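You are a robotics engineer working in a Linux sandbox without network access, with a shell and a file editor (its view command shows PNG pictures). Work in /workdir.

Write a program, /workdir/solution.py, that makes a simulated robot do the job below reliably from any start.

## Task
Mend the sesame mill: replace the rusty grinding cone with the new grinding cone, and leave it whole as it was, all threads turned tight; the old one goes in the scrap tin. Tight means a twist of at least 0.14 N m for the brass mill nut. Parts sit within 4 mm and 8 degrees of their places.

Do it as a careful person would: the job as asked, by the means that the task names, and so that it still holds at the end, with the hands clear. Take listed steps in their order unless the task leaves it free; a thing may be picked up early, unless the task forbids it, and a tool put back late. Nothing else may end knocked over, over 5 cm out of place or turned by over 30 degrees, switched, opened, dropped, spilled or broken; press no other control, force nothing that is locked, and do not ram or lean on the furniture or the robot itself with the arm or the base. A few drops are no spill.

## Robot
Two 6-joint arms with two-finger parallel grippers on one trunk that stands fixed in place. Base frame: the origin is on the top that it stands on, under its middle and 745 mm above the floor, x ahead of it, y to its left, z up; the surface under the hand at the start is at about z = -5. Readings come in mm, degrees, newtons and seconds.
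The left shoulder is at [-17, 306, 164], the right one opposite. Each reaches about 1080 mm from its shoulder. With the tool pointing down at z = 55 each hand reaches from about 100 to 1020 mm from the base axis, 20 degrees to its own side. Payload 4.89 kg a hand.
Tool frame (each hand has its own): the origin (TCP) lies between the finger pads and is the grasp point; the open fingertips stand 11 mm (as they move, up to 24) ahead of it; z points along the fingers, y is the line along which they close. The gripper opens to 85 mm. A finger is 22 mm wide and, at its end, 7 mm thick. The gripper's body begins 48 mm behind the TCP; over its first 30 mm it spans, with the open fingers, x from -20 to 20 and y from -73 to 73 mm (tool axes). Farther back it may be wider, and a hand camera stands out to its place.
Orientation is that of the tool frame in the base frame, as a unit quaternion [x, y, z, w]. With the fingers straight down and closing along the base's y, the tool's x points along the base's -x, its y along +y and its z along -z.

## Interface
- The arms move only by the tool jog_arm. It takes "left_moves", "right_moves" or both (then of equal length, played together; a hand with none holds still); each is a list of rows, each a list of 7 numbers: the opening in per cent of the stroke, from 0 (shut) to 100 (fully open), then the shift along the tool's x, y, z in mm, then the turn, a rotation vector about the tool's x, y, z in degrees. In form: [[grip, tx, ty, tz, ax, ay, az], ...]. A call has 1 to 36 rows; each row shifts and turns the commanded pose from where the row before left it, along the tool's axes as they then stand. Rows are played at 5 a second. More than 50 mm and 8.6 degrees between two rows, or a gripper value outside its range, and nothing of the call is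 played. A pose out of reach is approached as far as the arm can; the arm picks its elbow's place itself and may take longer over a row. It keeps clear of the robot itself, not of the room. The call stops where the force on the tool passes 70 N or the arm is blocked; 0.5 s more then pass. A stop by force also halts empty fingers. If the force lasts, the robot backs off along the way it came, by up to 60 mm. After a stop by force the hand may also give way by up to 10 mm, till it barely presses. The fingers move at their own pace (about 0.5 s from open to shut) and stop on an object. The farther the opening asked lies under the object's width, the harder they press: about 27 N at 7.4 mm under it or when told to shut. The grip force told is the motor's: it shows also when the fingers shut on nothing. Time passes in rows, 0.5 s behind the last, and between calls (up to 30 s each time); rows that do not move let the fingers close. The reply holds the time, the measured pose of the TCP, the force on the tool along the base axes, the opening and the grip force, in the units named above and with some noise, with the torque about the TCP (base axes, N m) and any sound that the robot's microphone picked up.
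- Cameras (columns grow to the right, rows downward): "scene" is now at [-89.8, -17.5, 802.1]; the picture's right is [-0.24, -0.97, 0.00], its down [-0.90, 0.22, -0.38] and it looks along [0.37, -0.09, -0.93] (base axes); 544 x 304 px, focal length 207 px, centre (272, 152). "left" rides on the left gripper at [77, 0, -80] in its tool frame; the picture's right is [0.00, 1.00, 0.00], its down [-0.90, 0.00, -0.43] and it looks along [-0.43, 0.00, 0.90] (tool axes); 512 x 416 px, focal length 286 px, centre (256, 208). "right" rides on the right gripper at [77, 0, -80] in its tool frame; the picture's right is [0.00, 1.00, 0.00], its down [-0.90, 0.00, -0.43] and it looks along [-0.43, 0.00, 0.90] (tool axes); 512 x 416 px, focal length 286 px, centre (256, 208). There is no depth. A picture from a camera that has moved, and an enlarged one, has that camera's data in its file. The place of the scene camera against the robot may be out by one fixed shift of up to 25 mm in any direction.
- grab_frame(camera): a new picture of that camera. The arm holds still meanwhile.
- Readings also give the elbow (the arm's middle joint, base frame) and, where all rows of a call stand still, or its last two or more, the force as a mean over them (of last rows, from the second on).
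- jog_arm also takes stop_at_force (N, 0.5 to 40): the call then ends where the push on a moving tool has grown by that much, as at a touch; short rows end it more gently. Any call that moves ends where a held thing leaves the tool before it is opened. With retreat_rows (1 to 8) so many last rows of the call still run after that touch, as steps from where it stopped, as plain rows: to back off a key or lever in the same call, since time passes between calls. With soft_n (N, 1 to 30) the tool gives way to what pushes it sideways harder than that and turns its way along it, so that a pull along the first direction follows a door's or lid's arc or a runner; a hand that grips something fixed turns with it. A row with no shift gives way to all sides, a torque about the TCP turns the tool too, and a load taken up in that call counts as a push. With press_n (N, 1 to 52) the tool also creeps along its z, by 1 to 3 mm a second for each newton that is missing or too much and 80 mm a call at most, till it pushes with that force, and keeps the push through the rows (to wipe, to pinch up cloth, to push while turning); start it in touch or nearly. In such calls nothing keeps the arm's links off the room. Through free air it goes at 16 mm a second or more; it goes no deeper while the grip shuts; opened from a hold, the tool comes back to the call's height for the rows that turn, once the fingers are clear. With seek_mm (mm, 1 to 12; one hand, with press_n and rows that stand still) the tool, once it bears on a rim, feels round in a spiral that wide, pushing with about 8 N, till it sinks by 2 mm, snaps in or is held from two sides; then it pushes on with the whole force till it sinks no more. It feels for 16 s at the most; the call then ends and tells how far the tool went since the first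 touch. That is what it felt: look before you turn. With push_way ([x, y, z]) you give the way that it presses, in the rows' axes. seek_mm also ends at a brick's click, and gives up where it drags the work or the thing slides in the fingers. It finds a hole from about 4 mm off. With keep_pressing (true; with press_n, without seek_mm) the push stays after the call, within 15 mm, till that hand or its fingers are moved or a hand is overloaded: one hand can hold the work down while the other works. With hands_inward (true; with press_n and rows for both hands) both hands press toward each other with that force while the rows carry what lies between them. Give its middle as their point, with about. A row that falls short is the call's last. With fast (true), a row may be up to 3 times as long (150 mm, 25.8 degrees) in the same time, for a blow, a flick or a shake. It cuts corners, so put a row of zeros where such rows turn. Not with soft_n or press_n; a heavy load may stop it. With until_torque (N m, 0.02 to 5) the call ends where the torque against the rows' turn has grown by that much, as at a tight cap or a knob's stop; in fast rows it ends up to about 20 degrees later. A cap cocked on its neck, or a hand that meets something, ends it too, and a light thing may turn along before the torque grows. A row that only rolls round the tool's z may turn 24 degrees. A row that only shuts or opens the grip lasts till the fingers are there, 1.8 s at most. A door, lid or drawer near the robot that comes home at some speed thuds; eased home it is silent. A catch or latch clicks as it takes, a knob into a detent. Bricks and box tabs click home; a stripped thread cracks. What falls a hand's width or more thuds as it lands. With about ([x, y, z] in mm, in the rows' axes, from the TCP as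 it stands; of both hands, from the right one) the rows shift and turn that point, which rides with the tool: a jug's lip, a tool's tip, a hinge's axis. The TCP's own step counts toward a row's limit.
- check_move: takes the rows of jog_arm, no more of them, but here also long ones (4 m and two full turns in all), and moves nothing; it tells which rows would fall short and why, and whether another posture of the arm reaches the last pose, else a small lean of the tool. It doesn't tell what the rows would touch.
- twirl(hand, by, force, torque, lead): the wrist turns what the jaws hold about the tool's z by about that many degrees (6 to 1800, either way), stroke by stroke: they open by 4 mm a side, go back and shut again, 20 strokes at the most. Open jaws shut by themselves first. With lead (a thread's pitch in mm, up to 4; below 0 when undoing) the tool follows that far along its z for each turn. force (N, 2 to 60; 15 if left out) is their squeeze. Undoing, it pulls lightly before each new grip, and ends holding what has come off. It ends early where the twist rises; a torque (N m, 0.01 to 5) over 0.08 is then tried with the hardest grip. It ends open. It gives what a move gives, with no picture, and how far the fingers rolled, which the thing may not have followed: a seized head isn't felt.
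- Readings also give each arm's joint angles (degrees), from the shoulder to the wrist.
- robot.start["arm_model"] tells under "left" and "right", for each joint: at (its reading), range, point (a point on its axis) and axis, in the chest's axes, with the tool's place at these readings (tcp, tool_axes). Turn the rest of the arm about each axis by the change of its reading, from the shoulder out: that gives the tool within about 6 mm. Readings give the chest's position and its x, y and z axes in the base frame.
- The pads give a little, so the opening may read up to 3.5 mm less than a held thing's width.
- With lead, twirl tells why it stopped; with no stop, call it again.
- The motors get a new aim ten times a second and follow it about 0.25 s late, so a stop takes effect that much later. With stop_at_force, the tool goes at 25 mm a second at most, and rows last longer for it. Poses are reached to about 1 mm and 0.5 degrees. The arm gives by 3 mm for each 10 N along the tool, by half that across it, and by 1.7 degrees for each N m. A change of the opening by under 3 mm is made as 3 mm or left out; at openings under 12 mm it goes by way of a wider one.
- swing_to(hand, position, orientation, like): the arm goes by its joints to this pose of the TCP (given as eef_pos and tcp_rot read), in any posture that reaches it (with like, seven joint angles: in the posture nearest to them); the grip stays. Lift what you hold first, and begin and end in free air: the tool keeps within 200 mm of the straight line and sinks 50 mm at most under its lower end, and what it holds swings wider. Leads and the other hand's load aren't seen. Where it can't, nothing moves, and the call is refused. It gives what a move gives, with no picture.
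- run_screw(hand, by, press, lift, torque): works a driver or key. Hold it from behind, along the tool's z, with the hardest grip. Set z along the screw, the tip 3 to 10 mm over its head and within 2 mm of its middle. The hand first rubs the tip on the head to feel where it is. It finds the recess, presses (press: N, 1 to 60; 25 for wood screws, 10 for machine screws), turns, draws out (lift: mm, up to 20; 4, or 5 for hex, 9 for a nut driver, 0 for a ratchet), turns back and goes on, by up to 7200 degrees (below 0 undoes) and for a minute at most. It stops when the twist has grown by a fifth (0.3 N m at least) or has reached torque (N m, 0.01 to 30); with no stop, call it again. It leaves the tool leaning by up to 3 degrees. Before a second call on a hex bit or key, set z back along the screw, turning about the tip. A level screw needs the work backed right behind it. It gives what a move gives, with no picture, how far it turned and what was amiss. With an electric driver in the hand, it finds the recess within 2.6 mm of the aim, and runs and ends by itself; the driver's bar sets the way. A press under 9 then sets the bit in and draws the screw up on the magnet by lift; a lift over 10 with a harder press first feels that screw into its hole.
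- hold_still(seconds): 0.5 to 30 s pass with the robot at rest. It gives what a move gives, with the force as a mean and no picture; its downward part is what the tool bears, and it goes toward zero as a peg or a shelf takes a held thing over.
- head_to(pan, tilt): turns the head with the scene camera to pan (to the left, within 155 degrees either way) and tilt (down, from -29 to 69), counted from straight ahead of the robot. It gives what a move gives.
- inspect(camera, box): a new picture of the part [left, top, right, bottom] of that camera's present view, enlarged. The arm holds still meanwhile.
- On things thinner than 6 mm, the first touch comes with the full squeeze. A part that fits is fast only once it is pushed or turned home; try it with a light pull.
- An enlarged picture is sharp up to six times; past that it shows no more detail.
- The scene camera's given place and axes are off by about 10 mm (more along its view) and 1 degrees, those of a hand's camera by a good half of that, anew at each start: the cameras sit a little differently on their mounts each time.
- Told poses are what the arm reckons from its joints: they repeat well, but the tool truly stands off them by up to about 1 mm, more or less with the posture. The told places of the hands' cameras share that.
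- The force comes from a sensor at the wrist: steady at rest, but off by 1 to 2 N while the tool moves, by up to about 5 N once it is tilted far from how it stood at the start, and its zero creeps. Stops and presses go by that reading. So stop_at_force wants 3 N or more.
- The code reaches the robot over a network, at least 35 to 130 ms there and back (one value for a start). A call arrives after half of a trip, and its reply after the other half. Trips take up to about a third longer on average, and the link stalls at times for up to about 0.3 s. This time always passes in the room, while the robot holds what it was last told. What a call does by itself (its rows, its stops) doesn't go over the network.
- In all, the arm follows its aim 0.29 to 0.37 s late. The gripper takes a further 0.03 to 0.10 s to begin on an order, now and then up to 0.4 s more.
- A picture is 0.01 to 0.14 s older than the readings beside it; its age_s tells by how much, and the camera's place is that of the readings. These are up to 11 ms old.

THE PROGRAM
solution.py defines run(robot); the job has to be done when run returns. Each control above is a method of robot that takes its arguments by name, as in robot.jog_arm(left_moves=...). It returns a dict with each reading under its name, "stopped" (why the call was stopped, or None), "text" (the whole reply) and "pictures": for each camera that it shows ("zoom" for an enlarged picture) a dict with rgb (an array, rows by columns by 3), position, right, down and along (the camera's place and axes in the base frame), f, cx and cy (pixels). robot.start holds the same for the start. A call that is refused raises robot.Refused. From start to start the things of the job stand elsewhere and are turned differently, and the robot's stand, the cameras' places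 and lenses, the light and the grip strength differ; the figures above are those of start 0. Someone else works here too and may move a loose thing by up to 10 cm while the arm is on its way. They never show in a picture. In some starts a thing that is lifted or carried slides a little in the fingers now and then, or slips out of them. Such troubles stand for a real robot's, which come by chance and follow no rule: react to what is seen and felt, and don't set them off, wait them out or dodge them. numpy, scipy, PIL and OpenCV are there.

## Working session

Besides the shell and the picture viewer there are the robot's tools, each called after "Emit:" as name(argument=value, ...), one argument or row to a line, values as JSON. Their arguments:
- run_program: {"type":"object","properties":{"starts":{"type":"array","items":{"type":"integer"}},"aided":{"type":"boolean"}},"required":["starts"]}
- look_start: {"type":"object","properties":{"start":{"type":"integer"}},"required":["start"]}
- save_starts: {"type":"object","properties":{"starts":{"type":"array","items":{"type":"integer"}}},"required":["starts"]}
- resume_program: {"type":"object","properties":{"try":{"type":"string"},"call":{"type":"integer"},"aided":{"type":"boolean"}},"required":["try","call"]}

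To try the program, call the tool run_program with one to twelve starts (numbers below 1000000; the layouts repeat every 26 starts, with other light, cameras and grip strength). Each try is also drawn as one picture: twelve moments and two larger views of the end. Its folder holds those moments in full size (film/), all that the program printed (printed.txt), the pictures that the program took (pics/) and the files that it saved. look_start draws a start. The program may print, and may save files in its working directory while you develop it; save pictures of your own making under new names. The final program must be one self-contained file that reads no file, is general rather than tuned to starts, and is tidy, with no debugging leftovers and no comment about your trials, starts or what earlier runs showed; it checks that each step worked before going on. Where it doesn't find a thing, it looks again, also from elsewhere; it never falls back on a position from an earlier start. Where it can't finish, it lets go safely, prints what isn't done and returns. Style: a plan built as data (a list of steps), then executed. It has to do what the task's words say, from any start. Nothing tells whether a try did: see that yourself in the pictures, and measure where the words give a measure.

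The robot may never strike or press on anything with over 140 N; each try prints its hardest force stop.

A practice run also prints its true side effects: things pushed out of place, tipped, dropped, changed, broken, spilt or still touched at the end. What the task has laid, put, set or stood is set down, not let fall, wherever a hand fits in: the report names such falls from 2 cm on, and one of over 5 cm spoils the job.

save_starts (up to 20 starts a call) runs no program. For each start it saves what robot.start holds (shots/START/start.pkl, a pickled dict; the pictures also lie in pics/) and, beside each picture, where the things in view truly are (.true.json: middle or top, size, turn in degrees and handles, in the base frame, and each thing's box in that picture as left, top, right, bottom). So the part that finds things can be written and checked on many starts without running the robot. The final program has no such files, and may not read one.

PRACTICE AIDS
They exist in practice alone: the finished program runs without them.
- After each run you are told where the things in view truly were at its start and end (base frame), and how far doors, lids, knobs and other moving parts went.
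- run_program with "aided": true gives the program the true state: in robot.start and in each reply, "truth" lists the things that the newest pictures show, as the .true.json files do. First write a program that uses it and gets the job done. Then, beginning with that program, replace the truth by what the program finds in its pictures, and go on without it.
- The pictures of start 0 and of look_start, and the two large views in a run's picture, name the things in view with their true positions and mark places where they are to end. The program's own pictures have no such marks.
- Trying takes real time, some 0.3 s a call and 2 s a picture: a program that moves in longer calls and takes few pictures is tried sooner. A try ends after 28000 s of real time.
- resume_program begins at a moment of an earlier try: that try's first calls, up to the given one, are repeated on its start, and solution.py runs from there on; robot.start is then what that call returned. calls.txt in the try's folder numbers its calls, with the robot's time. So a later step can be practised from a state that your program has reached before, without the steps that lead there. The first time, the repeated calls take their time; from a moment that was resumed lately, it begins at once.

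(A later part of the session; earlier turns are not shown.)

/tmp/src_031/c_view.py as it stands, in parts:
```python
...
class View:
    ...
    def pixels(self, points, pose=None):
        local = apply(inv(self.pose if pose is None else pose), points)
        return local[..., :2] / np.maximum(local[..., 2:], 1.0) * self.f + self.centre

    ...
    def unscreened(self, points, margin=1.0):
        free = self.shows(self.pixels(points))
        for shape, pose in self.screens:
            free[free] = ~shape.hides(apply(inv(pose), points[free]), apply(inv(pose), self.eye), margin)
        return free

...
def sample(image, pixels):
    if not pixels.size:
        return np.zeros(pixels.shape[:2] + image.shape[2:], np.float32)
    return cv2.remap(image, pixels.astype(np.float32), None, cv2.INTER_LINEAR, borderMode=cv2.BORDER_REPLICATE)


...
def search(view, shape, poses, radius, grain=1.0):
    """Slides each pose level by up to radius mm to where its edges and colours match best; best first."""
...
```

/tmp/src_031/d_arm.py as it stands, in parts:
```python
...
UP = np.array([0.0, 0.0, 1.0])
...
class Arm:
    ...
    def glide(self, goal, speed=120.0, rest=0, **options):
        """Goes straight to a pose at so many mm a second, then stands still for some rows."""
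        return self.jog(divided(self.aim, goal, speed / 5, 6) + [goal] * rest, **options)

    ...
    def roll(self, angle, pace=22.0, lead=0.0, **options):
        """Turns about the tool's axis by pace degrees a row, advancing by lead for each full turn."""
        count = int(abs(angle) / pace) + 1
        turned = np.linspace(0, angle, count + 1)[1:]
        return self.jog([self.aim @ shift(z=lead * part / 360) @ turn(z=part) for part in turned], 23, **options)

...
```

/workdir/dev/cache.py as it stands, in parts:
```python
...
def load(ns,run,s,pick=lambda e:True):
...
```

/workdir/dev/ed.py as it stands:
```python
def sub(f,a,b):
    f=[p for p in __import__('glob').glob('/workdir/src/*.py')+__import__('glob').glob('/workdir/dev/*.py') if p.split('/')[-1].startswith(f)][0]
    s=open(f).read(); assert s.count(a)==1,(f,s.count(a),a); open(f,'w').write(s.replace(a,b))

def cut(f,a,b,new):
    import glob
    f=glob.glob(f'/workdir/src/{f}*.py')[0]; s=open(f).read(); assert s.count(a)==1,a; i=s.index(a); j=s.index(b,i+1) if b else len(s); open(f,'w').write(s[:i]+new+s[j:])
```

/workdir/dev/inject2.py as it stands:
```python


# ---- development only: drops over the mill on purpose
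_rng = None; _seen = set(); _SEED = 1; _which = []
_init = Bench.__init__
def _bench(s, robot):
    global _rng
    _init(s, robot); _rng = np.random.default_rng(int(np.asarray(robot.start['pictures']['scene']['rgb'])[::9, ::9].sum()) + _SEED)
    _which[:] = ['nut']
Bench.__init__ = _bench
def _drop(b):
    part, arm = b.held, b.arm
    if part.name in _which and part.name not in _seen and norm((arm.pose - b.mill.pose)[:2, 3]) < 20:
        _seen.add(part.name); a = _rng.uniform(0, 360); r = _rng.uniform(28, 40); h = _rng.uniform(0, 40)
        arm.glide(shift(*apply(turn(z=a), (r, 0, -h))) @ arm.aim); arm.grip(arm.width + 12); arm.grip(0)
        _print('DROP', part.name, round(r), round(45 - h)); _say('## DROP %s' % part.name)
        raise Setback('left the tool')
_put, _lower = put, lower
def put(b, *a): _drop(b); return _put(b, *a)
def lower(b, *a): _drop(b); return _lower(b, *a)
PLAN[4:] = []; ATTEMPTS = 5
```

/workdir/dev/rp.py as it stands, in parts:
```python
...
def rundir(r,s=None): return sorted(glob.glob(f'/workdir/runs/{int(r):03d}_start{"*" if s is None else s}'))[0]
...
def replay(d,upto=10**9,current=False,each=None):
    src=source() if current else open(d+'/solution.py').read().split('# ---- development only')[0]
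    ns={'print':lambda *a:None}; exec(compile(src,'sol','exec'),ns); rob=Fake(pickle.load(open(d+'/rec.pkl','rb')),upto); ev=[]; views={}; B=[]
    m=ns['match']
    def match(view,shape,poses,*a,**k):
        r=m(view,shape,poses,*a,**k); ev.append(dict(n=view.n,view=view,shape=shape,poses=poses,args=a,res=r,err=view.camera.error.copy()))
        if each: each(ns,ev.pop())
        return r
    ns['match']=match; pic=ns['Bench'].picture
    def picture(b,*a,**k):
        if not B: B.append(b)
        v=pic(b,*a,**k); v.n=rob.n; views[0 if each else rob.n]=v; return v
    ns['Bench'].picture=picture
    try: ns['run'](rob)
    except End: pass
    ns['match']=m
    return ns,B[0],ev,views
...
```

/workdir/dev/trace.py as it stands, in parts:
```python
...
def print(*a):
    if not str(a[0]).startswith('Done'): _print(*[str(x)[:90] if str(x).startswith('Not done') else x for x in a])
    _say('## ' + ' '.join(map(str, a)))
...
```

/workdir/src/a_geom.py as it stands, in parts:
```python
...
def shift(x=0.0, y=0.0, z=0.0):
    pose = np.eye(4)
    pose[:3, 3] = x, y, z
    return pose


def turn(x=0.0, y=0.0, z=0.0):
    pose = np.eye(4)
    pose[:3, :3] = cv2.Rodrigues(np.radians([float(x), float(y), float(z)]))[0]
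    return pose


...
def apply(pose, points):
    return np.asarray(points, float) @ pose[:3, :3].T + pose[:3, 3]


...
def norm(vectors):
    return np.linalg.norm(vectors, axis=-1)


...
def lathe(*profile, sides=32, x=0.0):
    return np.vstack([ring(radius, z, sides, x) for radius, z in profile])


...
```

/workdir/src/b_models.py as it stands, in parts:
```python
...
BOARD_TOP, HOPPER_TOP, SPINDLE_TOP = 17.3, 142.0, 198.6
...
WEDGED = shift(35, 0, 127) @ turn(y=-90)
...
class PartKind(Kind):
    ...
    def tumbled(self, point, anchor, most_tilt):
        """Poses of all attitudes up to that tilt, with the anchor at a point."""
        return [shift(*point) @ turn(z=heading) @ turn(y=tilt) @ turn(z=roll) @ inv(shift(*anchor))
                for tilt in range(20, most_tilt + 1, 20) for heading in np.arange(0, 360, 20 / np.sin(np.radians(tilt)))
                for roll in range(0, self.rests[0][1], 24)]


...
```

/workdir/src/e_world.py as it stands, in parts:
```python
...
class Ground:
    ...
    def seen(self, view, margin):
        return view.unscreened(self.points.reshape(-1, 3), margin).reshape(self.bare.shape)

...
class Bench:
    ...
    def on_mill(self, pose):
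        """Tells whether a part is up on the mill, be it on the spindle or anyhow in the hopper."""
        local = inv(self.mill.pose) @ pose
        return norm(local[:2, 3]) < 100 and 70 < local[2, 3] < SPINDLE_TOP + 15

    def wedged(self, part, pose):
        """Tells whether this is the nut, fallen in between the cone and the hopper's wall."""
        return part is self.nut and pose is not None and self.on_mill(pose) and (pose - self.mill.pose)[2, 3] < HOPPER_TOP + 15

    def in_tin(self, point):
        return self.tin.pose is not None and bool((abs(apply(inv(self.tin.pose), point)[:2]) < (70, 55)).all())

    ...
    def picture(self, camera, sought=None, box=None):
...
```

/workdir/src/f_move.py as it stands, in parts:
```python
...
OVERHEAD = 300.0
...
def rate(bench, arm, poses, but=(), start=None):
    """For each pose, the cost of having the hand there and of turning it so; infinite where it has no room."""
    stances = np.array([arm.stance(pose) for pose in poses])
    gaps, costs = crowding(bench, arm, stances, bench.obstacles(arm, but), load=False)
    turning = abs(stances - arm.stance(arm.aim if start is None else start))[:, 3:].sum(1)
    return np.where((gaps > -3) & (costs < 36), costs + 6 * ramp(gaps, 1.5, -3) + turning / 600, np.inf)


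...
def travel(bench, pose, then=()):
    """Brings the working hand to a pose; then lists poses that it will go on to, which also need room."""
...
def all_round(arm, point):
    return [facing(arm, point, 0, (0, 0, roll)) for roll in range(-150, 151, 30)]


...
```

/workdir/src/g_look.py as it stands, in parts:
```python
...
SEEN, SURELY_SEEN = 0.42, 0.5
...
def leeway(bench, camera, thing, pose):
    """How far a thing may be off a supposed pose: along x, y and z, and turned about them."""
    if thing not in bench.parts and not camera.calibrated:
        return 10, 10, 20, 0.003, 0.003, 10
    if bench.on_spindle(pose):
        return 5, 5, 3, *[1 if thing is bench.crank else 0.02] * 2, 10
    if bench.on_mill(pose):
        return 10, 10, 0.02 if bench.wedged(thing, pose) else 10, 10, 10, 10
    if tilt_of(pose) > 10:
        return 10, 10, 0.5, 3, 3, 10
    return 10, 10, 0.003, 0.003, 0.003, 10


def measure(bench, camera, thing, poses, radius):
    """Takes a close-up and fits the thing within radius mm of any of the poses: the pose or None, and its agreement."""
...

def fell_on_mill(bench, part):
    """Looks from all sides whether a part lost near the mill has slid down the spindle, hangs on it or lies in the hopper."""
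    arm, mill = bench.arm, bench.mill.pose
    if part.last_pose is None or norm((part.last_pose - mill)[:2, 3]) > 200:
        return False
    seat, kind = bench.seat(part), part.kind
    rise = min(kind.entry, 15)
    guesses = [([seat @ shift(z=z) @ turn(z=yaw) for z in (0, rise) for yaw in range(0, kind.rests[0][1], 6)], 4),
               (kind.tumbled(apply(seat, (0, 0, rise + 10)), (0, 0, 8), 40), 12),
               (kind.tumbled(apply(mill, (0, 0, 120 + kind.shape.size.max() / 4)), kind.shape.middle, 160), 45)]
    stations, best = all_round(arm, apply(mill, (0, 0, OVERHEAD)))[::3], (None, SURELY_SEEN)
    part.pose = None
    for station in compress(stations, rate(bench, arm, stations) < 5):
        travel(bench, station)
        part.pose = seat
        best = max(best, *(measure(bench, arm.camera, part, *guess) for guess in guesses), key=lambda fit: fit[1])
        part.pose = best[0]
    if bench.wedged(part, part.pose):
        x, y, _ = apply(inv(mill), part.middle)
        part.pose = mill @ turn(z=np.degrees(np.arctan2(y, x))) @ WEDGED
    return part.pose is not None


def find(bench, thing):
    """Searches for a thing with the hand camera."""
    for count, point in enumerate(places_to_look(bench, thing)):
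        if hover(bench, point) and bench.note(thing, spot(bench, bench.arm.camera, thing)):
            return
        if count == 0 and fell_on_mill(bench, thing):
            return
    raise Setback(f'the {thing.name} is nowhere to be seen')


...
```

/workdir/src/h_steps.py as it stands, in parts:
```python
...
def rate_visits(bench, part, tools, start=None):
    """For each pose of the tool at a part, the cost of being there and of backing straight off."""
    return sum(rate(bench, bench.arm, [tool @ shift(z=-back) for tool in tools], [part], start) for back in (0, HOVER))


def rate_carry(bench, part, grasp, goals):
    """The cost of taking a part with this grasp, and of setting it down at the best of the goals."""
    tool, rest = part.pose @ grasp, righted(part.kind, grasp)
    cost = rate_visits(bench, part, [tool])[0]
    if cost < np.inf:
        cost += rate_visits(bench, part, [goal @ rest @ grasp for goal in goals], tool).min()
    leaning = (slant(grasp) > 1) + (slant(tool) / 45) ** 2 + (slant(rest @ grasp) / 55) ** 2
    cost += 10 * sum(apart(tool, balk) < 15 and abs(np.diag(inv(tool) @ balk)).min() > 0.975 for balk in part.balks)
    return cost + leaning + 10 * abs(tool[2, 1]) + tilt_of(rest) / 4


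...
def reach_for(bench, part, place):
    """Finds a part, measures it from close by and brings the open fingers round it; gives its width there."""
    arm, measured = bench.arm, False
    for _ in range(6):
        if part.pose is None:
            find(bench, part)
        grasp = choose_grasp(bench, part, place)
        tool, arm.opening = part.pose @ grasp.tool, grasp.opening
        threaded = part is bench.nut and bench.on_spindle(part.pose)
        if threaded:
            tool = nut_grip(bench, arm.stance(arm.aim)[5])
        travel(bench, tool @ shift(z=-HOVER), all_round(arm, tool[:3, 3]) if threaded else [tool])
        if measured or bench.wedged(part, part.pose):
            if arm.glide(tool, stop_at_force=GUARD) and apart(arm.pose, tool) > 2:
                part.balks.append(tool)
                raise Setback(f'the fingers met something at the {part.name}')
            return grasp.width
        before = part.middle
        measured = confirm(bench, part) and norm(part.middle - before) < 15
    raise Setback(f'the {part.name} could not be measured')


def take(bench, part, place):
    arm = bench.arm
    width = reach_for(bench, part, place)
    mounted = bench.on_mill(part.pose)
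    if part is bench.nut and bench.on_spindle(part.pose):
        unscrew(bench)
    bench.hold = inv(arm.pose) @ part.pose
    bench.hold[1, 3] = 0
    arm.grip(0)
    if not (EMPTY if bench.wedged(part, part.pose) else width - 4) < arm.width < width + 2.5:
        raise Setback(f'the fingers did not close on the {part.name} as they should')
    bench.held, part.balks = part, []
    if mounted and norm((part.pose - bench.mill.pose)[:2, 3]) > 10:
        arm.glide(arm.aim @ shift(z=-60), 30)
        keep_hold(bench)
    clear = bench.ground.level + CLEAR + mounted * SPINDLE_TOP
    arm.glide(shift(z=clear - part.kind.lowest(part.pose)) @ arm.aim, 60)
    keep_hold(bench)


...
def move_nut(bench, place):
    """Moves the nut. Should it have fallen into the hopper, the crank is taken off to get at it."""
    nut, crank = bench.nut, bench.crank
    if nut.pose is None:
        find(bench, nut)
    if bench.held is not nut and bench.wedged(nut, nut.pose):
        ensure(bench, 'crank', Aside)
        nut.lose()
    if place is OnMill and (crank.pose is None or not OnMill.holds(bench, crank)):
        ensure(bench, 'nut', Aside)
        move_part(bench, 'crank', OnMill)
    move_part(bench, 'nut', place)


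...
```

```bash
cd /workdir; for s in 1 4 9 11 13 15 21; do echo == $s; sed -n '/DROP/,$p' runs/032_start$s/log.txt | grep -B6 -A4 "reach_for(nut, .*= " | grep -v "^  match" | sed -E 's/(travel\(\([^)]*\)).*/\1/' | cut -c1-170 | head -12; done
```

```text
== 1
  measure(left, nut, [(240.12 110.05 116.58 y0.0 t20.0) ..106], 45) = [None, 0.14]
  choose_grasp(nut, on the table) = [(12.35 -0.00 27.40 y180.0 t135.0) ..4]
> travel((282.53 138.75 192.49 y35.9 t135.0)
     #172 t293.9 jog_ l17 g52  [283.4, 138.0, 192.6] F[0.0, -0.7, 0.4] M[0.12, 0.0, -0.03] w44.3 f0.0 r-146.4  
     #173 t297.8 jog_ l4 g52 {'stop_at_force': 10.0} [238.2, 105.9, 137.6] F[1.7, 1.8, 5.0] M[0.01, 0.06, -0.02] w44.7 f0.0 r-140.5  
  reach_for(nut, on the table) = 30
     #174 t299.3 jog_ l2 g0  [237.3, 105.1, 136.2] F[0.8, 0.3, 0.6] M[0.02, 0.06, 0.02] w27.5 f40.5 r-140.3  
          TRUE brass mill nut ([225.0, 96.0, 126.0], -82.0, 104)
     #175 t301.9 jog_ l10 g0  [267.1, 130.4, 176.9] F[-12.0, 0.7, -3.2] M[0.05, 0.25, 0.0] w27.5 f41.0 r-144.9  
          TRUE sesame mill ([266.0, 133.0, 100.0], -44.0, 2)
== 4
  measure(left, nut, [(275.04 77.54 112.28 y0.0 t20.0) ..106], 45) = [None, 0.32]
  choose_grasp(nut, on the table) = [(12.35 -0.00 27.40 y180.0 t135.0) ..4]
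> travel((230.67 64.19 188.19 y-164.2 t135.0)
     #407 t587.2 jog_ l36 g52  [230.3, 64.9, 340.3] F[1.3, -2.1, 1.6] M[0.19, 0.31, 0.22] w44.4 f0.2 r84.1  
     #408 t589.0 jog_ l6 g52  [231.0, 64.6, 188.8] F[1.6, -1.8, 1.3] M[0.16, 0.29, 0.22] w44.4 f0.0 r83.9  
     #409 t592.9 jog_ l4 g52 {'stop_at_force': 10.0} [283.9, 79.4, 133.1] F[-2.1, -3.3, 6.0] M[0.17, 0.43, 0.25] w44.4 f0.0 r72.3  
  reach_for(nut, on the table) = 30
     #410 t594.4 jog_ l2 g0  [285.1, 79.5, 131.9] F[0.8, -2.5, 1.7] M[0.18, 0.22, 0.22] w25.3 f37.6 r72.0  
          TRUE brass mill nut ([303.0, 86.0, 125.0], -155.0, 77)
          TRUE rusty grinding cone ([277.0, 77.0, 125.0], -74.0, 0)
     #411 t597.2 jog_ l11 g0  [246.8, 68.9, 174.4] F[11.0, -0.3, -2.3] M[0.27, -0.34, 0.17] w25.5 f37.6 r81.0  
== 9
  measure(left, nut, [(231.83 129.81 112.89 y0.0 t20.0) ..106], 45) = [None, 0.39]
  choose_grasp(nut, on the table) = [(12.35 -0.00 27.40 y180.0 t135.0) ..4]
> travel((221.02 82.75 188.80 y-106.1 t135.0)
     #161 t300.6 jog_ l36 g52  [224.5, 93.6, 340.5] F[-0.3, -0.5, -2.3] M[0.22, -0.06, -0.04] w44.5 f0.0 r84.1  
     #162 t304.6 jog_ l16 g52  [221.2, 82.5, 189.3] F[-1.1, -1.3, -2.2] M[0.32, -0.17, -0.1] w44.5 f0.0 r145.8  
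     #163 t308.6 jog_ l4 g52 {'stop_at_force': 10.0} [236.2, 136.1, 133.8] F[-1.9, -4.1, 2.2] M[0.37, -0.16, -0.07] w44.5 f0.1 r141.1  
  reach_for(nut, on the table) = 30
     #164 t310.2 jog_ l2 g0  [236.4, 137.2, 132.4] F[-0.7, -1.3, -2.4] M[0.36, -0.16, -0.07] w28.0 f34.6 r141.0  
          TRUE brass mill nut ([241.0, 155.0, 120.0], -63.0, 64)
     #165 t313.2 jog_ l11 g0  [225.6, 99.3, 173.5] F[1.5, 9.4, -4.3] M[0.55, -0.22, -0.13] w27.5 f34.9 r144.8  
          TRUE sesame mill ([227.0, 108.0, 107.0], -107.0, 12)
== 11
  measure(right, nut, [(206.80 181.65 114.64 y0.0 t20.0) ..106], 45) = [(195.75 191.28 119.30 y134.6 t69.0), 0.52]
  choose_grasp(nut, on the table) = [(12.35 0.00 27.40 y180.0 t135.0) ..4]
> travel((246.83 149.93 190.55 y-40.4 t135.0)
     #167 t299.6 jog_ r36 g52  [243.8, 152.6, 339.9] F[0.2, -0.2, 0.5] M[-0.01, -0.09, 0.0] w44.5 f0.0 r-83.0  
     #168 t302.1 jog_ r9 g52  [246.9, 149.8, 190.9] F[0.2, -0.1, 1.2] M[-0.08, -0.16, 0.03] w44.5 f0.1 r-101.5  
     #169 t306.1 jog_ r4 g52 {'stop_at_force': 10.0} [204.3, 186.2, 135.6] F[3.3, -1.2, 2.9] M[0.04, -0.01, 0.04] w44.5 f0.1 r-93.1  
  reach_for(nut, on the table) = 30
     #170 t307.4 jog_ r2 g0  [204.1, 186.2, 134.9] F[1.3, -0.5, 1.1] M[-0.05, -0.06, 0.05] w30.0 f40.2 r-93.2  
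     #171 t310.1 jog_ r10 g0  [231.5, 159.9, 173.8] F[-11.1, 2.4, -4.1] M[-0.08, 0.09, 0.12] w27.6 f39.8 r-99.3  
          TRUE sesame mill ([221.0, 166.0, 98.0], -49.0, 3)
          TRUE brass mill nut ([210.0, 178.0, 160.0], -138.0, 93)
== 13
  measure(left, nut, [(179.70 64.42 111.68 y0.0 t20.0) ..106], 45) = [(195.97 77.10 124.34 y-122.6 t130.0), 0.76]
  choose_grasp(nut, on the table) = [(19.46 -0.00 13.57 y180.0 t75.0) ..4]
> travel((213.16 93.25 215.41 y43.2 t165.0)
     #159 t292.1 jog_ l9 g44  [213.5, 93.9, 216.1] F[-0.1, 0.1, -0.8] M[-0.03, 0.0, 0.02] w37.6 f0.1 r-105.3  
     #160 t296.1 jog_ l4 g44 {'stop_at_force': 10.0} [198.5, 79.2, 139.6] F[-0.7, 0.0, 4.3] M[-0.04, -0.1, 0.03] w37.6 f0.1 r-101.6  
  reach_for(nut, on the table) = 30
     #161 t297.6 jog_ l2 g0  [198.6, 79.3, 138.9] F[-0.6, -0.2, 0.3] M[0.03, -0.07, 0.03] w28.1 f43.5 r-101.6  
          TRUE brass mill nut ([200.0, 81.0, 119.0], -60.0, 129)
     #162 t300.5 jog_ l11 g0  [209.5, 89.5, 196.3] F[0.6, 0.2, -0.7] M[-0.03, 0.09, 0.0] w28.1 f43.2 r-104.3  
          TRUE brass mill nut ([211.0, 91.0, 176.0], -60.0, 129)
--
  measure(left, nut, [(384.38 -354.71 7.52 y-176.4 t179.7) ..51], 12) = [(384.19 -354.82 7.63 y171.4 t179.7), 0.71]
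== 15
  measure(right, nut, [(217.11 219.31 116.58 y0.0 t20.0) ..106], 45) = [None, 0.41]
  choose_grasp(nut, on the table) = [(19.59 0.00 8.43 y0.0 t60.0) ..4]
> travel((275.83 255.33 212.44 y-147.2 t150.0)
     #164 t299.2 jog_ r23 g44  [275.7, 254.6, 212.0] F[-1.3, -0.4, 0.2] M[0.1, -0.12, 0.01] w37.5 f0.1 r21.7  
     #165 t303.2 jog_ r4 g44 {'stop_at_force': 10.0} [242.2, 233.3, 143.3] F[-1.4, -0.9, 2.5] M[0.12, -0.06, 0.07] w37.5 f0.1 r22.8  
  reach_for(nut, on the table) = 30
     #166 t304.6 jog_ r2 g0  [242.3, 233.3, 143.1] F[-0.5, -0.4, 0.3] M[0.13, -0.11, 0.03] w27.5 f38.6 r22.4  
          TRUE brass mill nut ([239.0, 231.0, 123.0], 175.0, 121)
     #167 t307.5 jog_ r11 g0  [268.2, 250.4, 195.2] F[-1.6, -0.2, -0.8] M[0.08, -0.17, 0.05] w27.5 f38.2 r21.5  
          TRUE brass mill nut ([265.0, 248.0, 175.0], 175.0, 121)
--
  measure(right, nut, [(417.74 -232.24 11.58 y171.5 t179.7) ..51], 12) = [(417.58 -232.18 11.58 y178.5 t179.5), 0.73]
== 21
  measure(left, nut, [(181.30 54.66 118.87 y0.0 t20.0) ..106], 45) = [None, 0.30]
  choose_grasp(nut, on the table) = [(12.35 0.00 28.88 y-0.0 t135.0) ..4]
> travel((201.77 7.43 194.78 y110.6 t135.0)
     #166 t293.6 jog_ l30 g44  [202.2, 7.0, 195.0] F[0.7, -0.5, -0.1] M[0.04, 0.06, 0.11] w37.5 f0.1 r-8.1  
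     #167 t297.5 jog_ l4 g44 {'stop_at_force': 10.0} [182.2, 60.2, 138.3] F[0.8, -2.7, 0.9] M[0.19, 0.04, 0.02] w37.5 f0.2 r-9.1  
  reach_for(nut, on the table) = 30
     #168 t298.8 jog_ l2 g0  [182.1, 60.3, 138.3] F[0.5, -0.9, -0.2] M[0.18, 0.1, 0.09] w27.6 f43.6 r-9.0  
          TRUE brass mill nut ([176.0, 76.0, 128.0], 173.0, 102)
     #169 t301.7 jog_ l11 g0  [198.2, 24.4, 179.7] F[3.0, 10.7, -4.4] M[0.04, 0.04, 0.09] w27.6 f43.6 r-8.4  
          TRUE sesame mill ([199.0, 29.0, 108.0], -144.0, 6)
```

```bash
cd /workdir; for s in 7; do sed -n '/DROP/,$p' runs/032_start$s/log.txt | grep -B8 -E "nut, .*\.\.106\], 45" | grep -E "inspect|106\], 45" | cut -c1-150| head -24; done
```

```text
  measure(right, nut, [(203.81 224.11 112.21 y0.0 t20.0) ..106], 45) = [(205.72 237.29 123.09 y-101.7 t114.9), 0.49]
  measure(right, nut, [(203.81 224.11 112.21 y0.0 t20.0) ..106], 45) = [None, 0.30]
  measure(right, nut, [(203.81 224.11 112.21 y0.0 t20.0) ..106], 45) = [None, 0.13]
  measure(right, nut, [(203.81 224.11 112.21 y0.0 t20.0) ..106], 45) = [None, 0.40]
  measure(right, nut, [(203.81 224.11 112.21 y0.0 t20.0) ..106], 45) = [(205.49 237.48 123.06 y-84.6 t114.7), 0.49]
  measure(right, nut, [(203.81 224.11 112.21 y0.0 t20.0) ..106], 45) = [None, 0.39]
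  measure(right, nut, [(203.81 224.11 112.21 y0.0 t20.0) ..106], 45) = [None, 0.16]
  measure(right, nut, [(203.81 224.11 112.21 y0.0 t20.0) ..106], 45) = [None, 0.38]
  measure(right, nut, [(203.81 224.11 112.21 y0.0 t20.0) ..106], 45) = [(206.28 237.40 123.09 y-104.0 t114.9), 0.48]
  measure(right, nut, [(203.81 224.11 112.21 y0.0 t20.0) ..106], 45) = [None, 0.39]
  measure(right, nut, [(203.81 224.11 112.21 y0.0 t20.0) ..106], 45) = [None, 0.21]
  measure(right, nut, [(203.81 224.11 112.21 y0.0 t20.0) ..106], 45) = [None, 0.38]
  measure(right, nut, [(203.81 224.11 112.21 y0.0 t20.0) ..106], 45) = [(203.44 244.60 112.12 y-8.1 t18.1), 0.44]
  measure(right, nut, [(203.81 224.11 112.21 y0.0 t20.0) ..106], 45) = [None, 0.26]
  measure(right, nut, [(203.81 224.11 112.21 y0.0 t20.0) ..106], 45) = [None, 0.17]
  measure(right, nut, [(203.81 224.11 112.21 y0.0 t20.0) ..106], 45) = [None, 0.38]
  measure(right, nut, [(203.81 224.11 112.21 y0.0 t20.0) ..106], 45) = [(204.59 237.44 117.60 y113.7 t74.6), 0.44]
  measure(right, nut, [(203.81 224.11 112.21 y0.0 t20.0) ..106], 45) = [(207.36 249.34 112.34 y-71.6 t22.5), 0.43]
  measure(right, nut, [(203.81 224.11 112.21 y0.0 t20.0) ..106], 45) = [None, 0.07]
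  measure(right, nut, [(203.81 224.11 112.21 y0.0 t20.0) ..106], 45) = [None, 0.39]
  measure(right, nut, [(203.81 224.11 112.21 y0.0 t20.0) ..106], 45) = [(203.54 244.60 112.15 y-0.8 t18.7), 0.44]
  measure(right, nut, [(203.81 224.11 112.21 y0.0 t20.0) ..106], 45) = [None, 0.41]
  measure(right, nut, [(203.81 224.11 112.21 y0.0 t20.0) ..106], 45) = [None, 0.19]
  measure(right, nut, [(203.81 224.11 112.21 y0.0 t20.0) ..106], 45) = [None, 0.35]
```

```bash
cd /workdir; cat > /tmp/c3.py <<'E'
import sys; sys.path.insert(0,'dev')
from rp import *
from multiprocessing import Pool
cv2.setNumThreads(1)
def one(s):
    d=rundir(32,s); out=[]; acc=[]
    def each(ns,e):
        if len(e['poses'])>10 and e['args'][0]==45 and e['shape'] is ns['NUT'].shape and (not acc or acc[-1][0]!=e['n']):
            v=e['view']; mill=[p for sh,p in v.screens if sh is ns['SPINDLE']][0]; A=ns['apply']; mill=ns['shift'](*mill[:3,3])
            P=np.array([A(mill@ns['turn'](z=h)@ns['WEDGED'],ns['lathe']((5,10),(13,7),(13,14),sides=12)) for h in range(0,360,3)])
            free=v.unscreened(P.reshape(-1,3)).reshape(P.shape[:2]); b=ns['sample'](v.hues['brass'],v.pixels(P))
            acc.append((e['n'],(b*free).sum(1),free.sum(1)))
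            if len(acc)%4==0:
                sh=sum(a[1] for a in acc[-4:])/(sum(a[2] for a in acc[-4:])+1); k=sh.argmax()
                out.append((e['n'],int(k*3),round(sh.max(),2),round(np.roll(sh,-k)[35:-35].max(),2)))
    replay(d,175,each=each)
    L=open(d+'/log.txt').read(); m=eval(re.search(r'TRUE sesame mill (\(.*)',L).group(1))[0]
    T=[eval(x)[0] for x in re.findall(r'TRUE brass mill nut (\(.*)',L.split('DROP')[1])]; 
    if not T: T=[eval(x)[0] for x in re.findall(r'TRUE brass mill nut (\(.*)',L)][-1:]
    t0=[eval(x)[0] for x in re.findall(r'TRUE brass mill nut (\(.*)',L.split('DROP')[0])][-1]
    return s,out,[round(np.degrees(np.arctan2(t[1]-m[1],t[0]-m[0]))%360) for t in [t0]+T[:2]]
for r in Pool(2).imap(one,(1,4,7,9,11,13,15,21)): print(r)
E
OMP_NUM_THREADS=1 python /tmp/c3.py
```

```text
(1, [], [216, 216, 216])
(4, [], [18, 18, 108])
(7, [], [88, 88])
(9, [], [73, 72, 74])
(11, [], [139, 141, 281])
(13, [], [43, 43, 45])
(15, [], [32, 32, 32])
(21, [], [108, 110, 113])
```

```bash
cd /workdir; python - <<'E'
import sys; sys.path.insert(0,'dev')
from ed import *
sub('rp',"""    ns={'print':lambda *a:None};""","""    full=open(d+'/solution.py').read().split('# ---- development only')
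    src+=''.join('\\n#'+x for x in full[2:])
    ns={'print':lambda *a:None,'_print':lambda *a:None,'_say':lambda *a:None};""")
E
OMP_NUM_THREADS=1 python /tmp/c3.py
```

```text
(1, [(124, 219, np.float64(0.89), np.float64(0.0)), (171, 207, np.float64(0.92), np.float64(0.0))], [216, 216, 216])
(4, [(113, 15, np.float64(0.75), np.float64(0.01))], [18, 18, 108])
(7, [(122, 84, np.float64(0.82), np.float64(0.02))], [88, 88])
(9, [(114, 69, np.float64(0.71), np.float64(0.01)), (160, 72, np.float64(0.66), np.float64(0.02))], [73, 72, 74])
(11, [(121, 135, np.float64(0.53), np.float64(0.01)), (166, 138, np.float64(0.63), np.float64(0.04))], [139, 141, 281])
(13, [(114, 45, np.float64(0.91), np.float64(0.01)), (158, 45, np.float64(0.95), np.float64(0.02))], [43, 43, 45])
(15, [(119, 33, np.float64(0.85), np.float64(0.0)), (163, 30, np.float64(0.91), np.float64(0.0))], [32, 32, 32])
(21, [(121, 102, np.float64(0.89), np.float64(0.02)), (165, 105, np.float64(0.9), np.float64(0.04))], [108, 110, 113])
```

```bash
cd /workdir; python - <<'E'
import sys; sys.path.insert(0,'dev')
from ed import *
cut('g_','def fell_on_mill','def find','''def wedged_nut(bench, views):
    """The nut's pose if the views show brass between the cone and the hopper's wall, else None."""
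    poses = [bench.mill.pose @ turn(z=heading) @ WEDGED for heading in range(0, 360, 3)]
    points = np.array([apply(pose, lathe((5, 10), (13, 7), (13, 14), sides=12)) for pose in poses])
    seen = [view.unscreened(points) for view in views]
    brass = [sample(view.hues['brass'], view.pixels(points)) for view in views]
    shares = np.multiply(seen, brass).sum((0, 2)) / (np.sum(seen, (0, 2)) + 1)
    return poses[shares.argmax()] if shares.max() > 0.35 else None


def fell_on_mill(bench, part):
    """Looks from all sides whether a part lost near the mill has slid down the spindle, hangs on it or lies in the hopper."""
    arm, mill = bench.arm, bench.mill.pose
    if part.last_pose is None or norm((part.last_pose - mill)[:2, 3]) > 200:
        return False
    seat, kind = bench.seat(part), part.kind
    rise = min(kind.entry, 15)
    guesses = [([seat @ shift(z=z) @ turn(z=yaw) for z in (0, rise) for yaw in range(0, kind.rests[0][1], 6)], 4),
               (kind.tumbled(apply(seat, (0, 0, rise + 10)), (0, 0, 8), 40), 12)]
    if part is not bench.nut:
        guesses.append((kind.tumbled(apply(mill, (0, 0, HOPPER_TOP + 5)), kind.shape.middle, 160), 45))
    stations, views, best = all_round(arm, apply(mill, (0, 0, OVERHEAD)))[::3], [], (None, SURELY_SEEN)
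    part.pose = None
    for station in compress(stations, rate(bench, arm, stations) < 5):
        travel(bench, station)
        part.pose = seat
        views.append(bench.picture(arm.camera, part))
        best = max(best, *(measure(bench, arm.camera, part, *guess) for guess in guesses), key=lambda fit: fit[1])
        part.pose = best[0]
    if views and part is bench.nut and part.pose is None:
        part.pose = wedged_nut(bench, views)
    return part.pose is not None


''')
sub('g_','''0.02 if bench.wedged(thing, pose) else 10''','10')
cut('e_','    def wedged','    def in_tin','''    def wedged(self, part):
        """Tells whether a part is the nut, fallen in between the cone and the hopper's wall."""
        return part is self.nut and self.on_mill(part.pose) and (part.pose - self.mill.pose)[2, 3] < HOPPER_TOP

''')
s=open('src/h_steps.py').read().replace('wedged(part, part.pose)','wedged(part)').replace('wedged(nut, nut.pose)','wedged(nut)'); open('src/h_steps.py','w').write(s)
sub('e_','''        return view.unscreened(self.points.reshape(-1, 3), margin).reshape(self.bare.shape)''','''        return view.unscreened(self.points, margin)''')
sub('h_','''    cost = rate_visits(bench, part, [tool])[0]
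''','''    astride_spindle = bench.on_mill(part.pose) and tool[:2, 2] @ (apply(tool, 15 * UP) - bench.mill.middle)[:2] > 3
    cost = np.inf if astride_spindle else rate_visits(bench, part, [tool])[0]
''')
sub('h_','arm.glide(arm.aim @ shift(z=-60), 30)','arm.glide(arm.aim @ shift(z=-60), stop_at_force=6)')
E
python build.py dev/inject2.py; grep -n "def seen" -B3 -A20 src/e_world.py | head -40
```

```text
2041 lines
33-    def points(self):
34-        return np.dstack([GRID, np.full(GRID.shape[:2], self.level)])
35-
36:    def seen(self, view, margin):
37-        return view.unscreened(self.points, margin)
38-
39-    def coloured(self, view):
40-        return sample(view.hues['table'], view.pixels(self.points)) > 0.3
41-
42-    def chart(self, view, things, feet, free):
43-        """Takes for the table the even areas that reach in between the things and the feet; free are points in the room."""
44-        shade = cv2.GaussianBlur(np.log(sample(view.smooth, view.pixels(self.points)) + 8), (0, 0), 0.8)
45-        even = np.hypot(*np.gradient(shade, axis=(0, 1))).max(-1) < 0.025
46-        areas, _ = ndimage.label(ndimage.binary_erosion(even & self.coloured(view) & self.seen(view, -10)))
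47-        standing = np.vstack([feet, *(apply(thing.pose, thing.kind.bulk.corners) for thing in things)])
48-        amid = beyond(ConvexHull(standing[:, :2]).equations, GRID) < 0
49-        self.bare = ndimage.binary_dilation(np.isin(areas, 1 + np.flatnonzero(np.bincount(areas[amid])[1:] > 15)))
50-        known = self.bare | amid
51-        self.outline = ConvexHull(GRID[known]).equations
52-        self.walls = ConvexHull(np.vstack([GRID[known], free[:, :2]])).equations
53-        nearest = ndimage.distance_transform_edt(~(known | self.seen(view, 25)), return_indices=True)[1]
54-        self.room = signed_distance(signed_distance(~known[tuple(nearest)]) < -70) - 55
55-
56-    def update(self, view):
```

Emit:
run_program(
  starts=[1,4,9,11,21,7],
  aided=true,
)

```text
start 1: the program ran to its end; ended at 340 s after 205 calls; force stops 0; side effects: none; picture: runs/033_start1/film.png
truly, at the start (base frame, mm): sesame mill middle [243.0, 110.0, 97.0], turned -32.0 degrees; new grinding cone middle [273.0, -101.0, 47.0], turned 35.0 degrees; mill crank middle [280.0, 87.0, 185.0], turned -32.0 degrees; brass mill nut middle [243.0, 110.0, 189.0], turned -32.0 degrees; rusty grinding cone middle [244.0, 110.0, 130.0], turned -32.0 degrees; scrap tin top [25.0, -173.0, 1.0], turned -93.0 degrees; sesame mill leaflet middle [486.0, 325.0, 130.0], turned -93.0 degrees
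truly, at the end (base frame, mm): sesame mill middle [243.0, 110.0, 97.0], turned -32.0 degrees; new grinding cone middle [273.0, -101.0, 47.0], turned 35.0 degrees; mill crank middle [441.0, -46.0, 19.0], turned -30.0 degrees; brass mill nut middle [420.0, -176.0, 5.0], turned 37.0 degrees; rusty grinding cone middle [244.0, 110.0, 130.0], turned -33.0 degrees; scrap tin top [25.0, -173.0, 1.0], turned -93.0 degrees; shed crock middle [558.0, -421.0, 73.0], turned -88.0 degrees; scrap tin middle [25.0, -173.0, 12.0], turned -93.0 degrees
DROP nut 38 25
Setback: left the tool.
calls 205 cpu 69

start 4: the program ran to its end; ended at 328 s after 196 calls; force stops 0; side effects: none; picture: runs/033_start4/film.png
truly, at the start (base frame, mm): sesame mill middle [278.0, 78.0, 92.0], turned -74.0 degrees; new grinding cone middle [272.0, -105.0, 42.0], turned -3.0 degrees; mill crank middle [290.0, 36.0, 180.0], turned -74.0 degrees; brass mill nut middle [278.0, 78.0, 184.0], turned -74.0 degrees; rusty grinding cone middle [278.0, 78.0, 125.0], turned -74.0 degrees; scrap tin top [61.0, -162.0, -4.0], turned -103.0 degrees; sesame mill leaflet middle [485.0, 443.0, 125.0], turned -78.0 degrees
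truly, at the end (base frame, mm): sesame mill middle [278.0, 78.0, 92.0], turned -74.0 degrees; new grinding cone middle [272.0, -105.0, 42.0], turned -3.0 degrees; mill crank middle [420.0, -158.0, 14.0], turned -90.0 degrees; brass mill nut middle [540.0, -25.0, 0.0], turned 38.0 degrees; rusty grinding cone middle [277.0, 78.0, 125.0], turned -72.0 degrees; scrap tin top [61.0, -162.0, -4.0], turned -103.0 degrees; shed crock middle [492.0, -458.0, 68.0], turned -97.0 degrees; scrap tin middle [61.0, -162.0, 7.0], turned -103.0 degrees
DROP nut 29 14
Setback: left the tool.
calls 196 cpu 60

start 9: the program ran to its end; ended at 352 s after 198 calls; force stops 0; side effects: none; picture: runs/033_start9/film.png
truly, at the start (base frame, mm): sesame mill middle [234.0, 130.0, 93.0], turned -107.0 degrees; new grinding cone middle [256.0, -69.0, 43.0], turned 142.0 degrees; mill crank middle [221.0, 89.0, 181.0], turned -107.0 degrees; brass mill nut middle [234.0, 130.0, 185.0], turned -107.0 degrees; rusty grinding cone middle [234.0, 130.0, 126.0], turned -107.0 degrees; scrap tin top [122.0, -147.0, -3.0], turned -113.0 degrees; sesame mill leaflet middle [479.0, 391.0, 126.0], turned -82.0 degrees
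truly, at the end (base frame, mm): sesame mill middle [234.0, 130.0, 93.0], turned -107.0 degrees; new grinding cone middle [256.0, -69.0, 43.0], turned 142.0 degrees; mill crank middle [405.0, -111.0, 15.0], turned -90.0 degrees; brass mill nut middle [419.0, 50.0, 1.0], turned 112.0 degrees; rusty grinding cone middle [234.0, 130.0, 126.0], turned -107.0 degrees; scrap tin top [122.0, -147.0, -3.0], turned -113.0 degrees; scrap tin middle [122.0, -147.0, 8.0], turned -113.0 degrees; shed crock middle [567.0, -426.0, 69.0], turned -88.0 degrees; sesame mill leaflet middle [479.0, 391.0, 126.0], turned -82.0 degrees
DROP nut 31 25
Setback: left the tool.
calls 198 cpu 61

start 11: the program ran to its end; ended at 367 s after 224 calls; force stops 0; side effects: none; picture: runs/033_start11/film.png
truly, at the start (base frame, mm): sesame mill middle [209.0, 183.0, 94.0], turned -55.0 degrees; new grinding cone middle [275.0, -48.0, 45.0], turned -98.0 degrees; mill crank middle [234.0, 147.0, 182.0], turned -55.0 degrees; brass mill nut middle [209.0, 183.0, 187.0], turned -55.0 degrees; rusty grinding cone middle [209.0, 183.0, 128.0], turned -55.0 degrees; scrap tin top [89.0, -185.0, -1.0], turned -108.0 degrees; sesame mill leaflet middle [486.0, 365.0, 127.0], turned -93.0 degrees
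truly, at the end (base frame, mm): sesame mill middle [209.0, 182.0, 94.0], turned -55.0 degrees; new grinding cone middle [275.0, -48.0, 45.0], turned -98.0 degrees; mill crank middle [420.0, -96.0, 17.0], turned -90.0 degrees; brass mill nut middle [301.0, -174.0, 3.0], turned -172.0 degrees; rusty grinding cone middle [210.0, 182.0, 128.0], turned -55.0 degrees; scrap tin top [89.0, -185.0, -1.0], turned -108.0 degrees; scrap tin middle [89.0, -185.0, 10.0], turned -108.0 degrees; shed crock middle [591.0, -437.0, 71.0], turned -85.0 degrees
DROP nut 32 29
Setback: left the tool.
calls 224 cpu 64

start 21: the program ran to its end; ended at 334 s after 196 calls; force stops 0; side effects: none; picture: runs/033_start21/film.png
truly, at the start (base frame, mm): sesame mill middle [184.0, 54.0, 99.0], turned -136.0 degrees; new grinding cone middle [220.0, -111.0, 49.0], turned 106.0 degrees; mill crank middle [153.0, 24.0, 187.0], turned -136.0 degrees; brass mill nut middle [184.0, 54.0, 191.0], turned -136.0 degrees; rusty grinding cone middle [184.0, 54.0, 133.0], turned -136.0 degrees; scrap tin top [85.0, -220.0, 3.0], turned -113.0 degrees; shed crock middle [557.0, -460.0, 75.0], turned -91.0 degrees; sesame mill leaflet middle [485.0, 359.0, 132.0], turned -97.0 degrees
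truly, at the end (base frame, mm): sesame mill middle [184.0, 54.0, 99.0], turned -136.0 degrees; new grinding cone middle [220.0, -111.0, 49.0], turned 106.0 degrees; mill crank middle [384.0, -61.0, 21.0], turned -120.0 degrees; brass mill nut middle [375.0, -295.0, 7.0], turned -142.0 degrees; rusty grinding cone middle [184.0, 54.0, 132.0], turned -137.0 degrees; scrap tin top [85.0, -220.0, 3.0], turned -113.0 degrees; shed crock middle [557.0, -460.0, 75.0], turned -91.0 degrees; scrap tin middle [85.0, -220.0, 14.0], turned -113.0 degrees
DROP nut 38 21
Setback: left the tool.
calls 196 cpu 60

start 7: the program ran to its end; ended at 635 s after 408 calls; force stops 0; side effects: none; picture: runs/033_start7/film.png
truly, at the start (base frame, mm): sesame mill middle [206.0, 224.0, 92.0], turned -145.0 degrees; new grinding cone middle [191.0, -120.0, 42.0], turned 10.0 degrees; mill crank middle [171.0, 198.0, 180.0], turned -145.0 degrees; brass mill nut middle [206.0, 224.0, 184.0], turned -145.0 degrees; rusty grinding cone middle [206.0, 224.0, 125.0], turned -145.0 degrees; scrap tin top [48.0, -158.0, -4.0], turned -64.0 degrees; sesame mill leaflet middle [444.0, 242.0, 125.0], turned -95.0 degrees
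truly, at the end (base frame, mm): sesame mill middle [206.0, 224.0, 92.0], turned -145.0 degrees; new grinding cone middle [191.0, -120.0, 42.0], turned 10.0 degrees; mill crank middle [363.0, -85.0, 14.0], turned -180.0 degrees; brass mill nut middle [295.0, -212.0, 6.0], turned 150.0 degrees; rusty grinding cone middle [207.0, 223.0, 125.0], turned -146.0 degrees; scrap tin top [48.0, -158.0, -4.0], turned -64.0 degrees; scrap tin middle [48.0, -158.0, 7.0], turned -64.0 degrees; shed crock middle [529.0, -451.0, 68.0], turned -91.0 degrees
DROP nut 39 19
Setback: left the tool.
Setback: the nut could not be measured.
Setback: the nut could not be measured.
Setback: the nut could not be measured.
Setback: the nut could not be measured.
Not done: unscrew the nut and lay it aside.
calls 408 cpu 217
```

```bash
cd /workdir; sed -n '/reach_for(nut, .*= /,$p' runs/033_start7/log.txt | sed -n '/DROP/,$p' | sed -n '/reach_for(nut, .*= /,$p' | grep -E "measure\(\w+, nut|TRUE brass|^> find|choose_grasp\(nut|##|confirm\(nut\) =|inspect|^> trav|measure_hold|let_go" | sed -E 's/measure\((\w+), nut, .*\.\.([0-9]+)\], ([0-9]+)\)/m \1 n\2 r\3/; s/(travel\(\([^)]*\)).*/\1/; s/inspect.*//' | cut -c1-160 | head -64
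```

```text
          TRUE brass mill nut ([189.0, 242.0, 120.0], -101.0, 72)
          TRUE brass mill nut ([179.0, 254.0, 177.0], -101.0, 72)
          TRUE brass mill nut ([178.0, 253.0, 252.0], -101.0, 72)
     #161 
  measure_hold() = True hold [-16.79  -0.07  18.26] rv [57.2  -1.14]
> travel((290.76 -220.15 69.27 y-121.1 t176.9)
          TRUE brass mill nut ([296.0, -212.0, 53.0], 152.0, 89)
     #163 
  measure_hold() = True hold [-17.16   0.15  18.42] rv [57.19 -1.47]
          TRUE brass mill nut ([297.0, -213.0, 53.0], 151.0, 90)
          TRUE brass mill nut ([296.0, -213.0, 12.0], 151.0, 90)
          TRUE brass mill nut ([296.0, -213.0, 11.0], 151.0, 89)
          TRUE brass mill nut ([296.0, -212.0, 6.0], 151.0, 90)
> let_go()
          TRUE brass mill nut ([295.0, -212.0, 6.0], 150.0, 90)
     #173 
  m right n51 r12 = [(299.66 -204.81 6.37 y114.9 t90.7), 0.79]
  confirm(nut) = True
  choose_grasp(nut, on the table) = [(-9.33 -0.06 28.97 y180.0 t150.0) ..4]
> travel((250.61 -290.62 54.51 y58.0 t119.3)
     #175 
  m right n51 r12 = [None, 0.00]
     #177 
  m right n50 r35 = [None, 0.14]
     #178 
  m right n50 r35 = [None, 0.17]
     #179 
  m right n50 r35 = [None, 0.41]
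  confirm(nut) = False
> find(nut)
> travel((299.66 -204.81 300.00 y-162.6 t180.0)
     #182 
  m right n50 r35 = [(299.71 -204.56 6.88 y116.1 t90.4), 0.75]
  choose_grasp(nut, on the table) = [(-9.23 -0.03 28.97 y180.0 t150.0) ..4]
> travel((250.66 -290.06 55.45 y58.9 t119.6)
     #184 
  m right n51 r12 = [None, 0.00]
     #186 
  m right n50 r35 = [None, 0.15]
     #187 
  m right n50 r35 = [None, 0.19]
     #188 
  m right n50 r35 = [None, 0.08]
  confirm(nut) = False
> find(nut)
> travel((299.71 -204.56 300.00 y-162.6 t180.0)
     #191 
  m right n50 r35 = [(299.38 -204.59 6.91 y-22.8 t90.2), 0.74]
  choose_grasp(nut, on the table) = [(-9.76 0.12 28.97 y180.0 t150.0) ..4]
> travel((248.78 -289.06 56.24 y63.2 t119.7)
     #193 
  m right n51 r12 = [None, 0.00]
     #195 
  m right n50 r35 = [None, 0.14]
     #196 
  m right n50 r35 = [None, 0.19]
     #197 
  m right n50 r35 = [None, 0.17]
     #198 
  m right n50 r35 = [None, 0.39]
  confirm(nut) = False
> find(nut)
> travel((299.38 -204.59 300.00 y-162.6 t180.0)
     #201 
```

```bash
cd /workdir; python dev/rp.py raw 33 7 173 175 176
```

```text
(no output)
```

View /tmp/m.png

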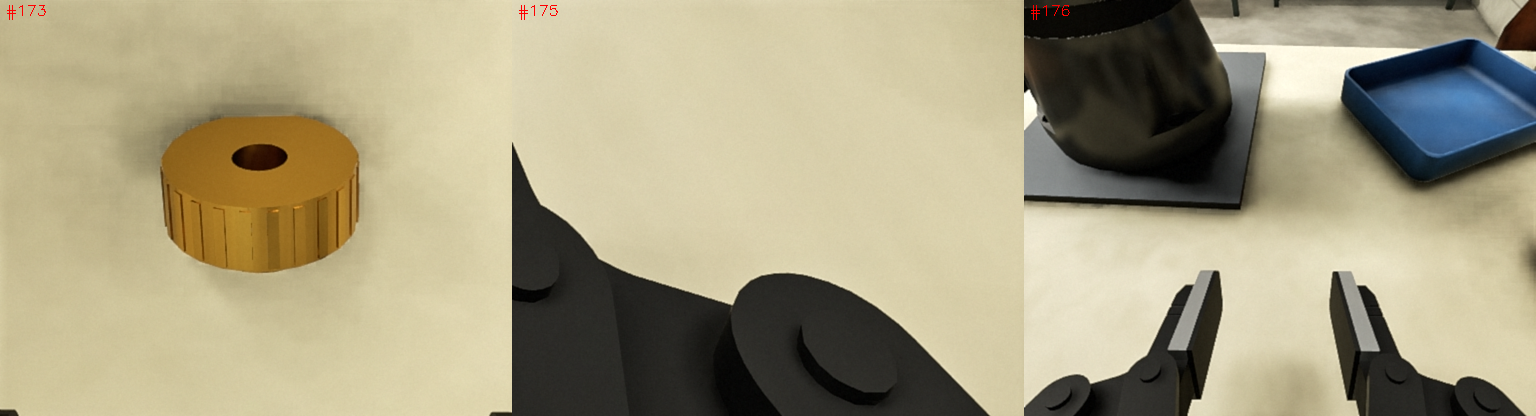

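```bash
cd /workdir; grep -E "#(172|174|183|192) " runs/033_start7/log.txt | cut -c1-500; python - <<'E'
import sys; sys.path.insert(0,'dev')
from rp import *
np.set_printoptions(suppress=True,linewidth=150)
rec=pickle.load(open('runs/033_start7/rec.pkl','rb'))
for n in (172,174): print(rec[n][2]['right_joint angles'], rec[n][2]['right_tcp_rot'])
print(np.array(rec[174][1]['right_moves']).round(1))
E
```

```text
     #172 t300.6 jog_ r4 g52  [288.1, -224.0, 102.4] F[0.3, -0.2, -1.4] M[0.04, 0.02, 0.0] w44.1 f0.0 r-46.4  
     #174 t307.9 jog_ r22 g52  [251.0, -291.2, 54.4] F[0.3, -0.9, -0.9] M[0.05, 0.12, 0.0] w44.1 f0.1 r-0.2  
     #183 t321.2 jog_ r11 g52  [250.7, -290.3, 54.8] F[0.9, -1.3, -1.5] M[0.08, 0.25, -0.08] w44.1 f0.1 r-0.4  
     #192 t334.2 jog_ r11 g52  [249.6, -289.1, 56.1] F[-0.1, -1.1, -1.5] M[0.09, 0.2, -0.04] w44.1 f0.2 r-2.3  
[12.1, -24.3, 0.0, 146.8, 124.6, 87.7, -46.4] [-0.488, 0.872, 0.013, 0.023]
[1.2, 16.2, 0.0, 126.6, 82.1, 92.2, -0.2] [-0.02, 0.863, -0.02, -0.505]
[[ 51.8  -1.5   0.  -27.3   0.   -0.   -0. ]
 [ 51.8   0.    0.    0.   -0.    0.    0. ]
 [ 51.8   4.8  -0.2  -0.3  -2.6   3.    3.6]
 [ 51.8   4.8  -0.4  -0.   -2.4   3.1   3.6]
 [ 51.8   4.7  -0.7   0.2  -2.3   3.2   3.6]
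 [ 51.8   4.6  -1.1   0.4  -2.2   3.2   3.5]
 [ 51.8   4.5  -1.4   0.6  -2.1   3.3   3.5]
 [ 51.8   4.4  -1.7   0.8  -1.9   3.4   3.5]
 [ 51.8   4.2  -2.    1.   -1.8   3.5   3.5]
 [ 51.8   4.   -2.2   1.2  -1.7   3.6   3.5]
 [ 51.8   3.8  -2.5   1.4  -1.5   3.6   3.5]
 [ 51.8   3.6  -2.8   1.6  -1.4   3.7   3.4]
 [ 51.8   3.3  -3.    1.7  -1.3   3.7   3.4]
 [ 51.8   3.   -3.3   1.8  -1.1   3.8   3.4]
 [ 51.8   2.6  -3.5   2.   -1.    3.8   3.3]
 [ 51.8   2.3  -3.6   2.1  -0.8   3.9   3.3]
 [ 51.8   1.9  -3.8   2.2  -0.7   3.9   3.3]
 [ 51.8   1.6  -3.9   2.2  -0.6   3.9   3.2]
 [ 51.8   0.    0.    0.   -0.   -0.    0. ]
 [ 51.8 -32.9   0.6  18.5  -0.   -0.    0. ]
 [ 51.8 -32.9   0.6  18.5  -0.   -0.    0. ]
 [ 51.8   0.    0.    0.   -0.   -0.    0. ]]
```

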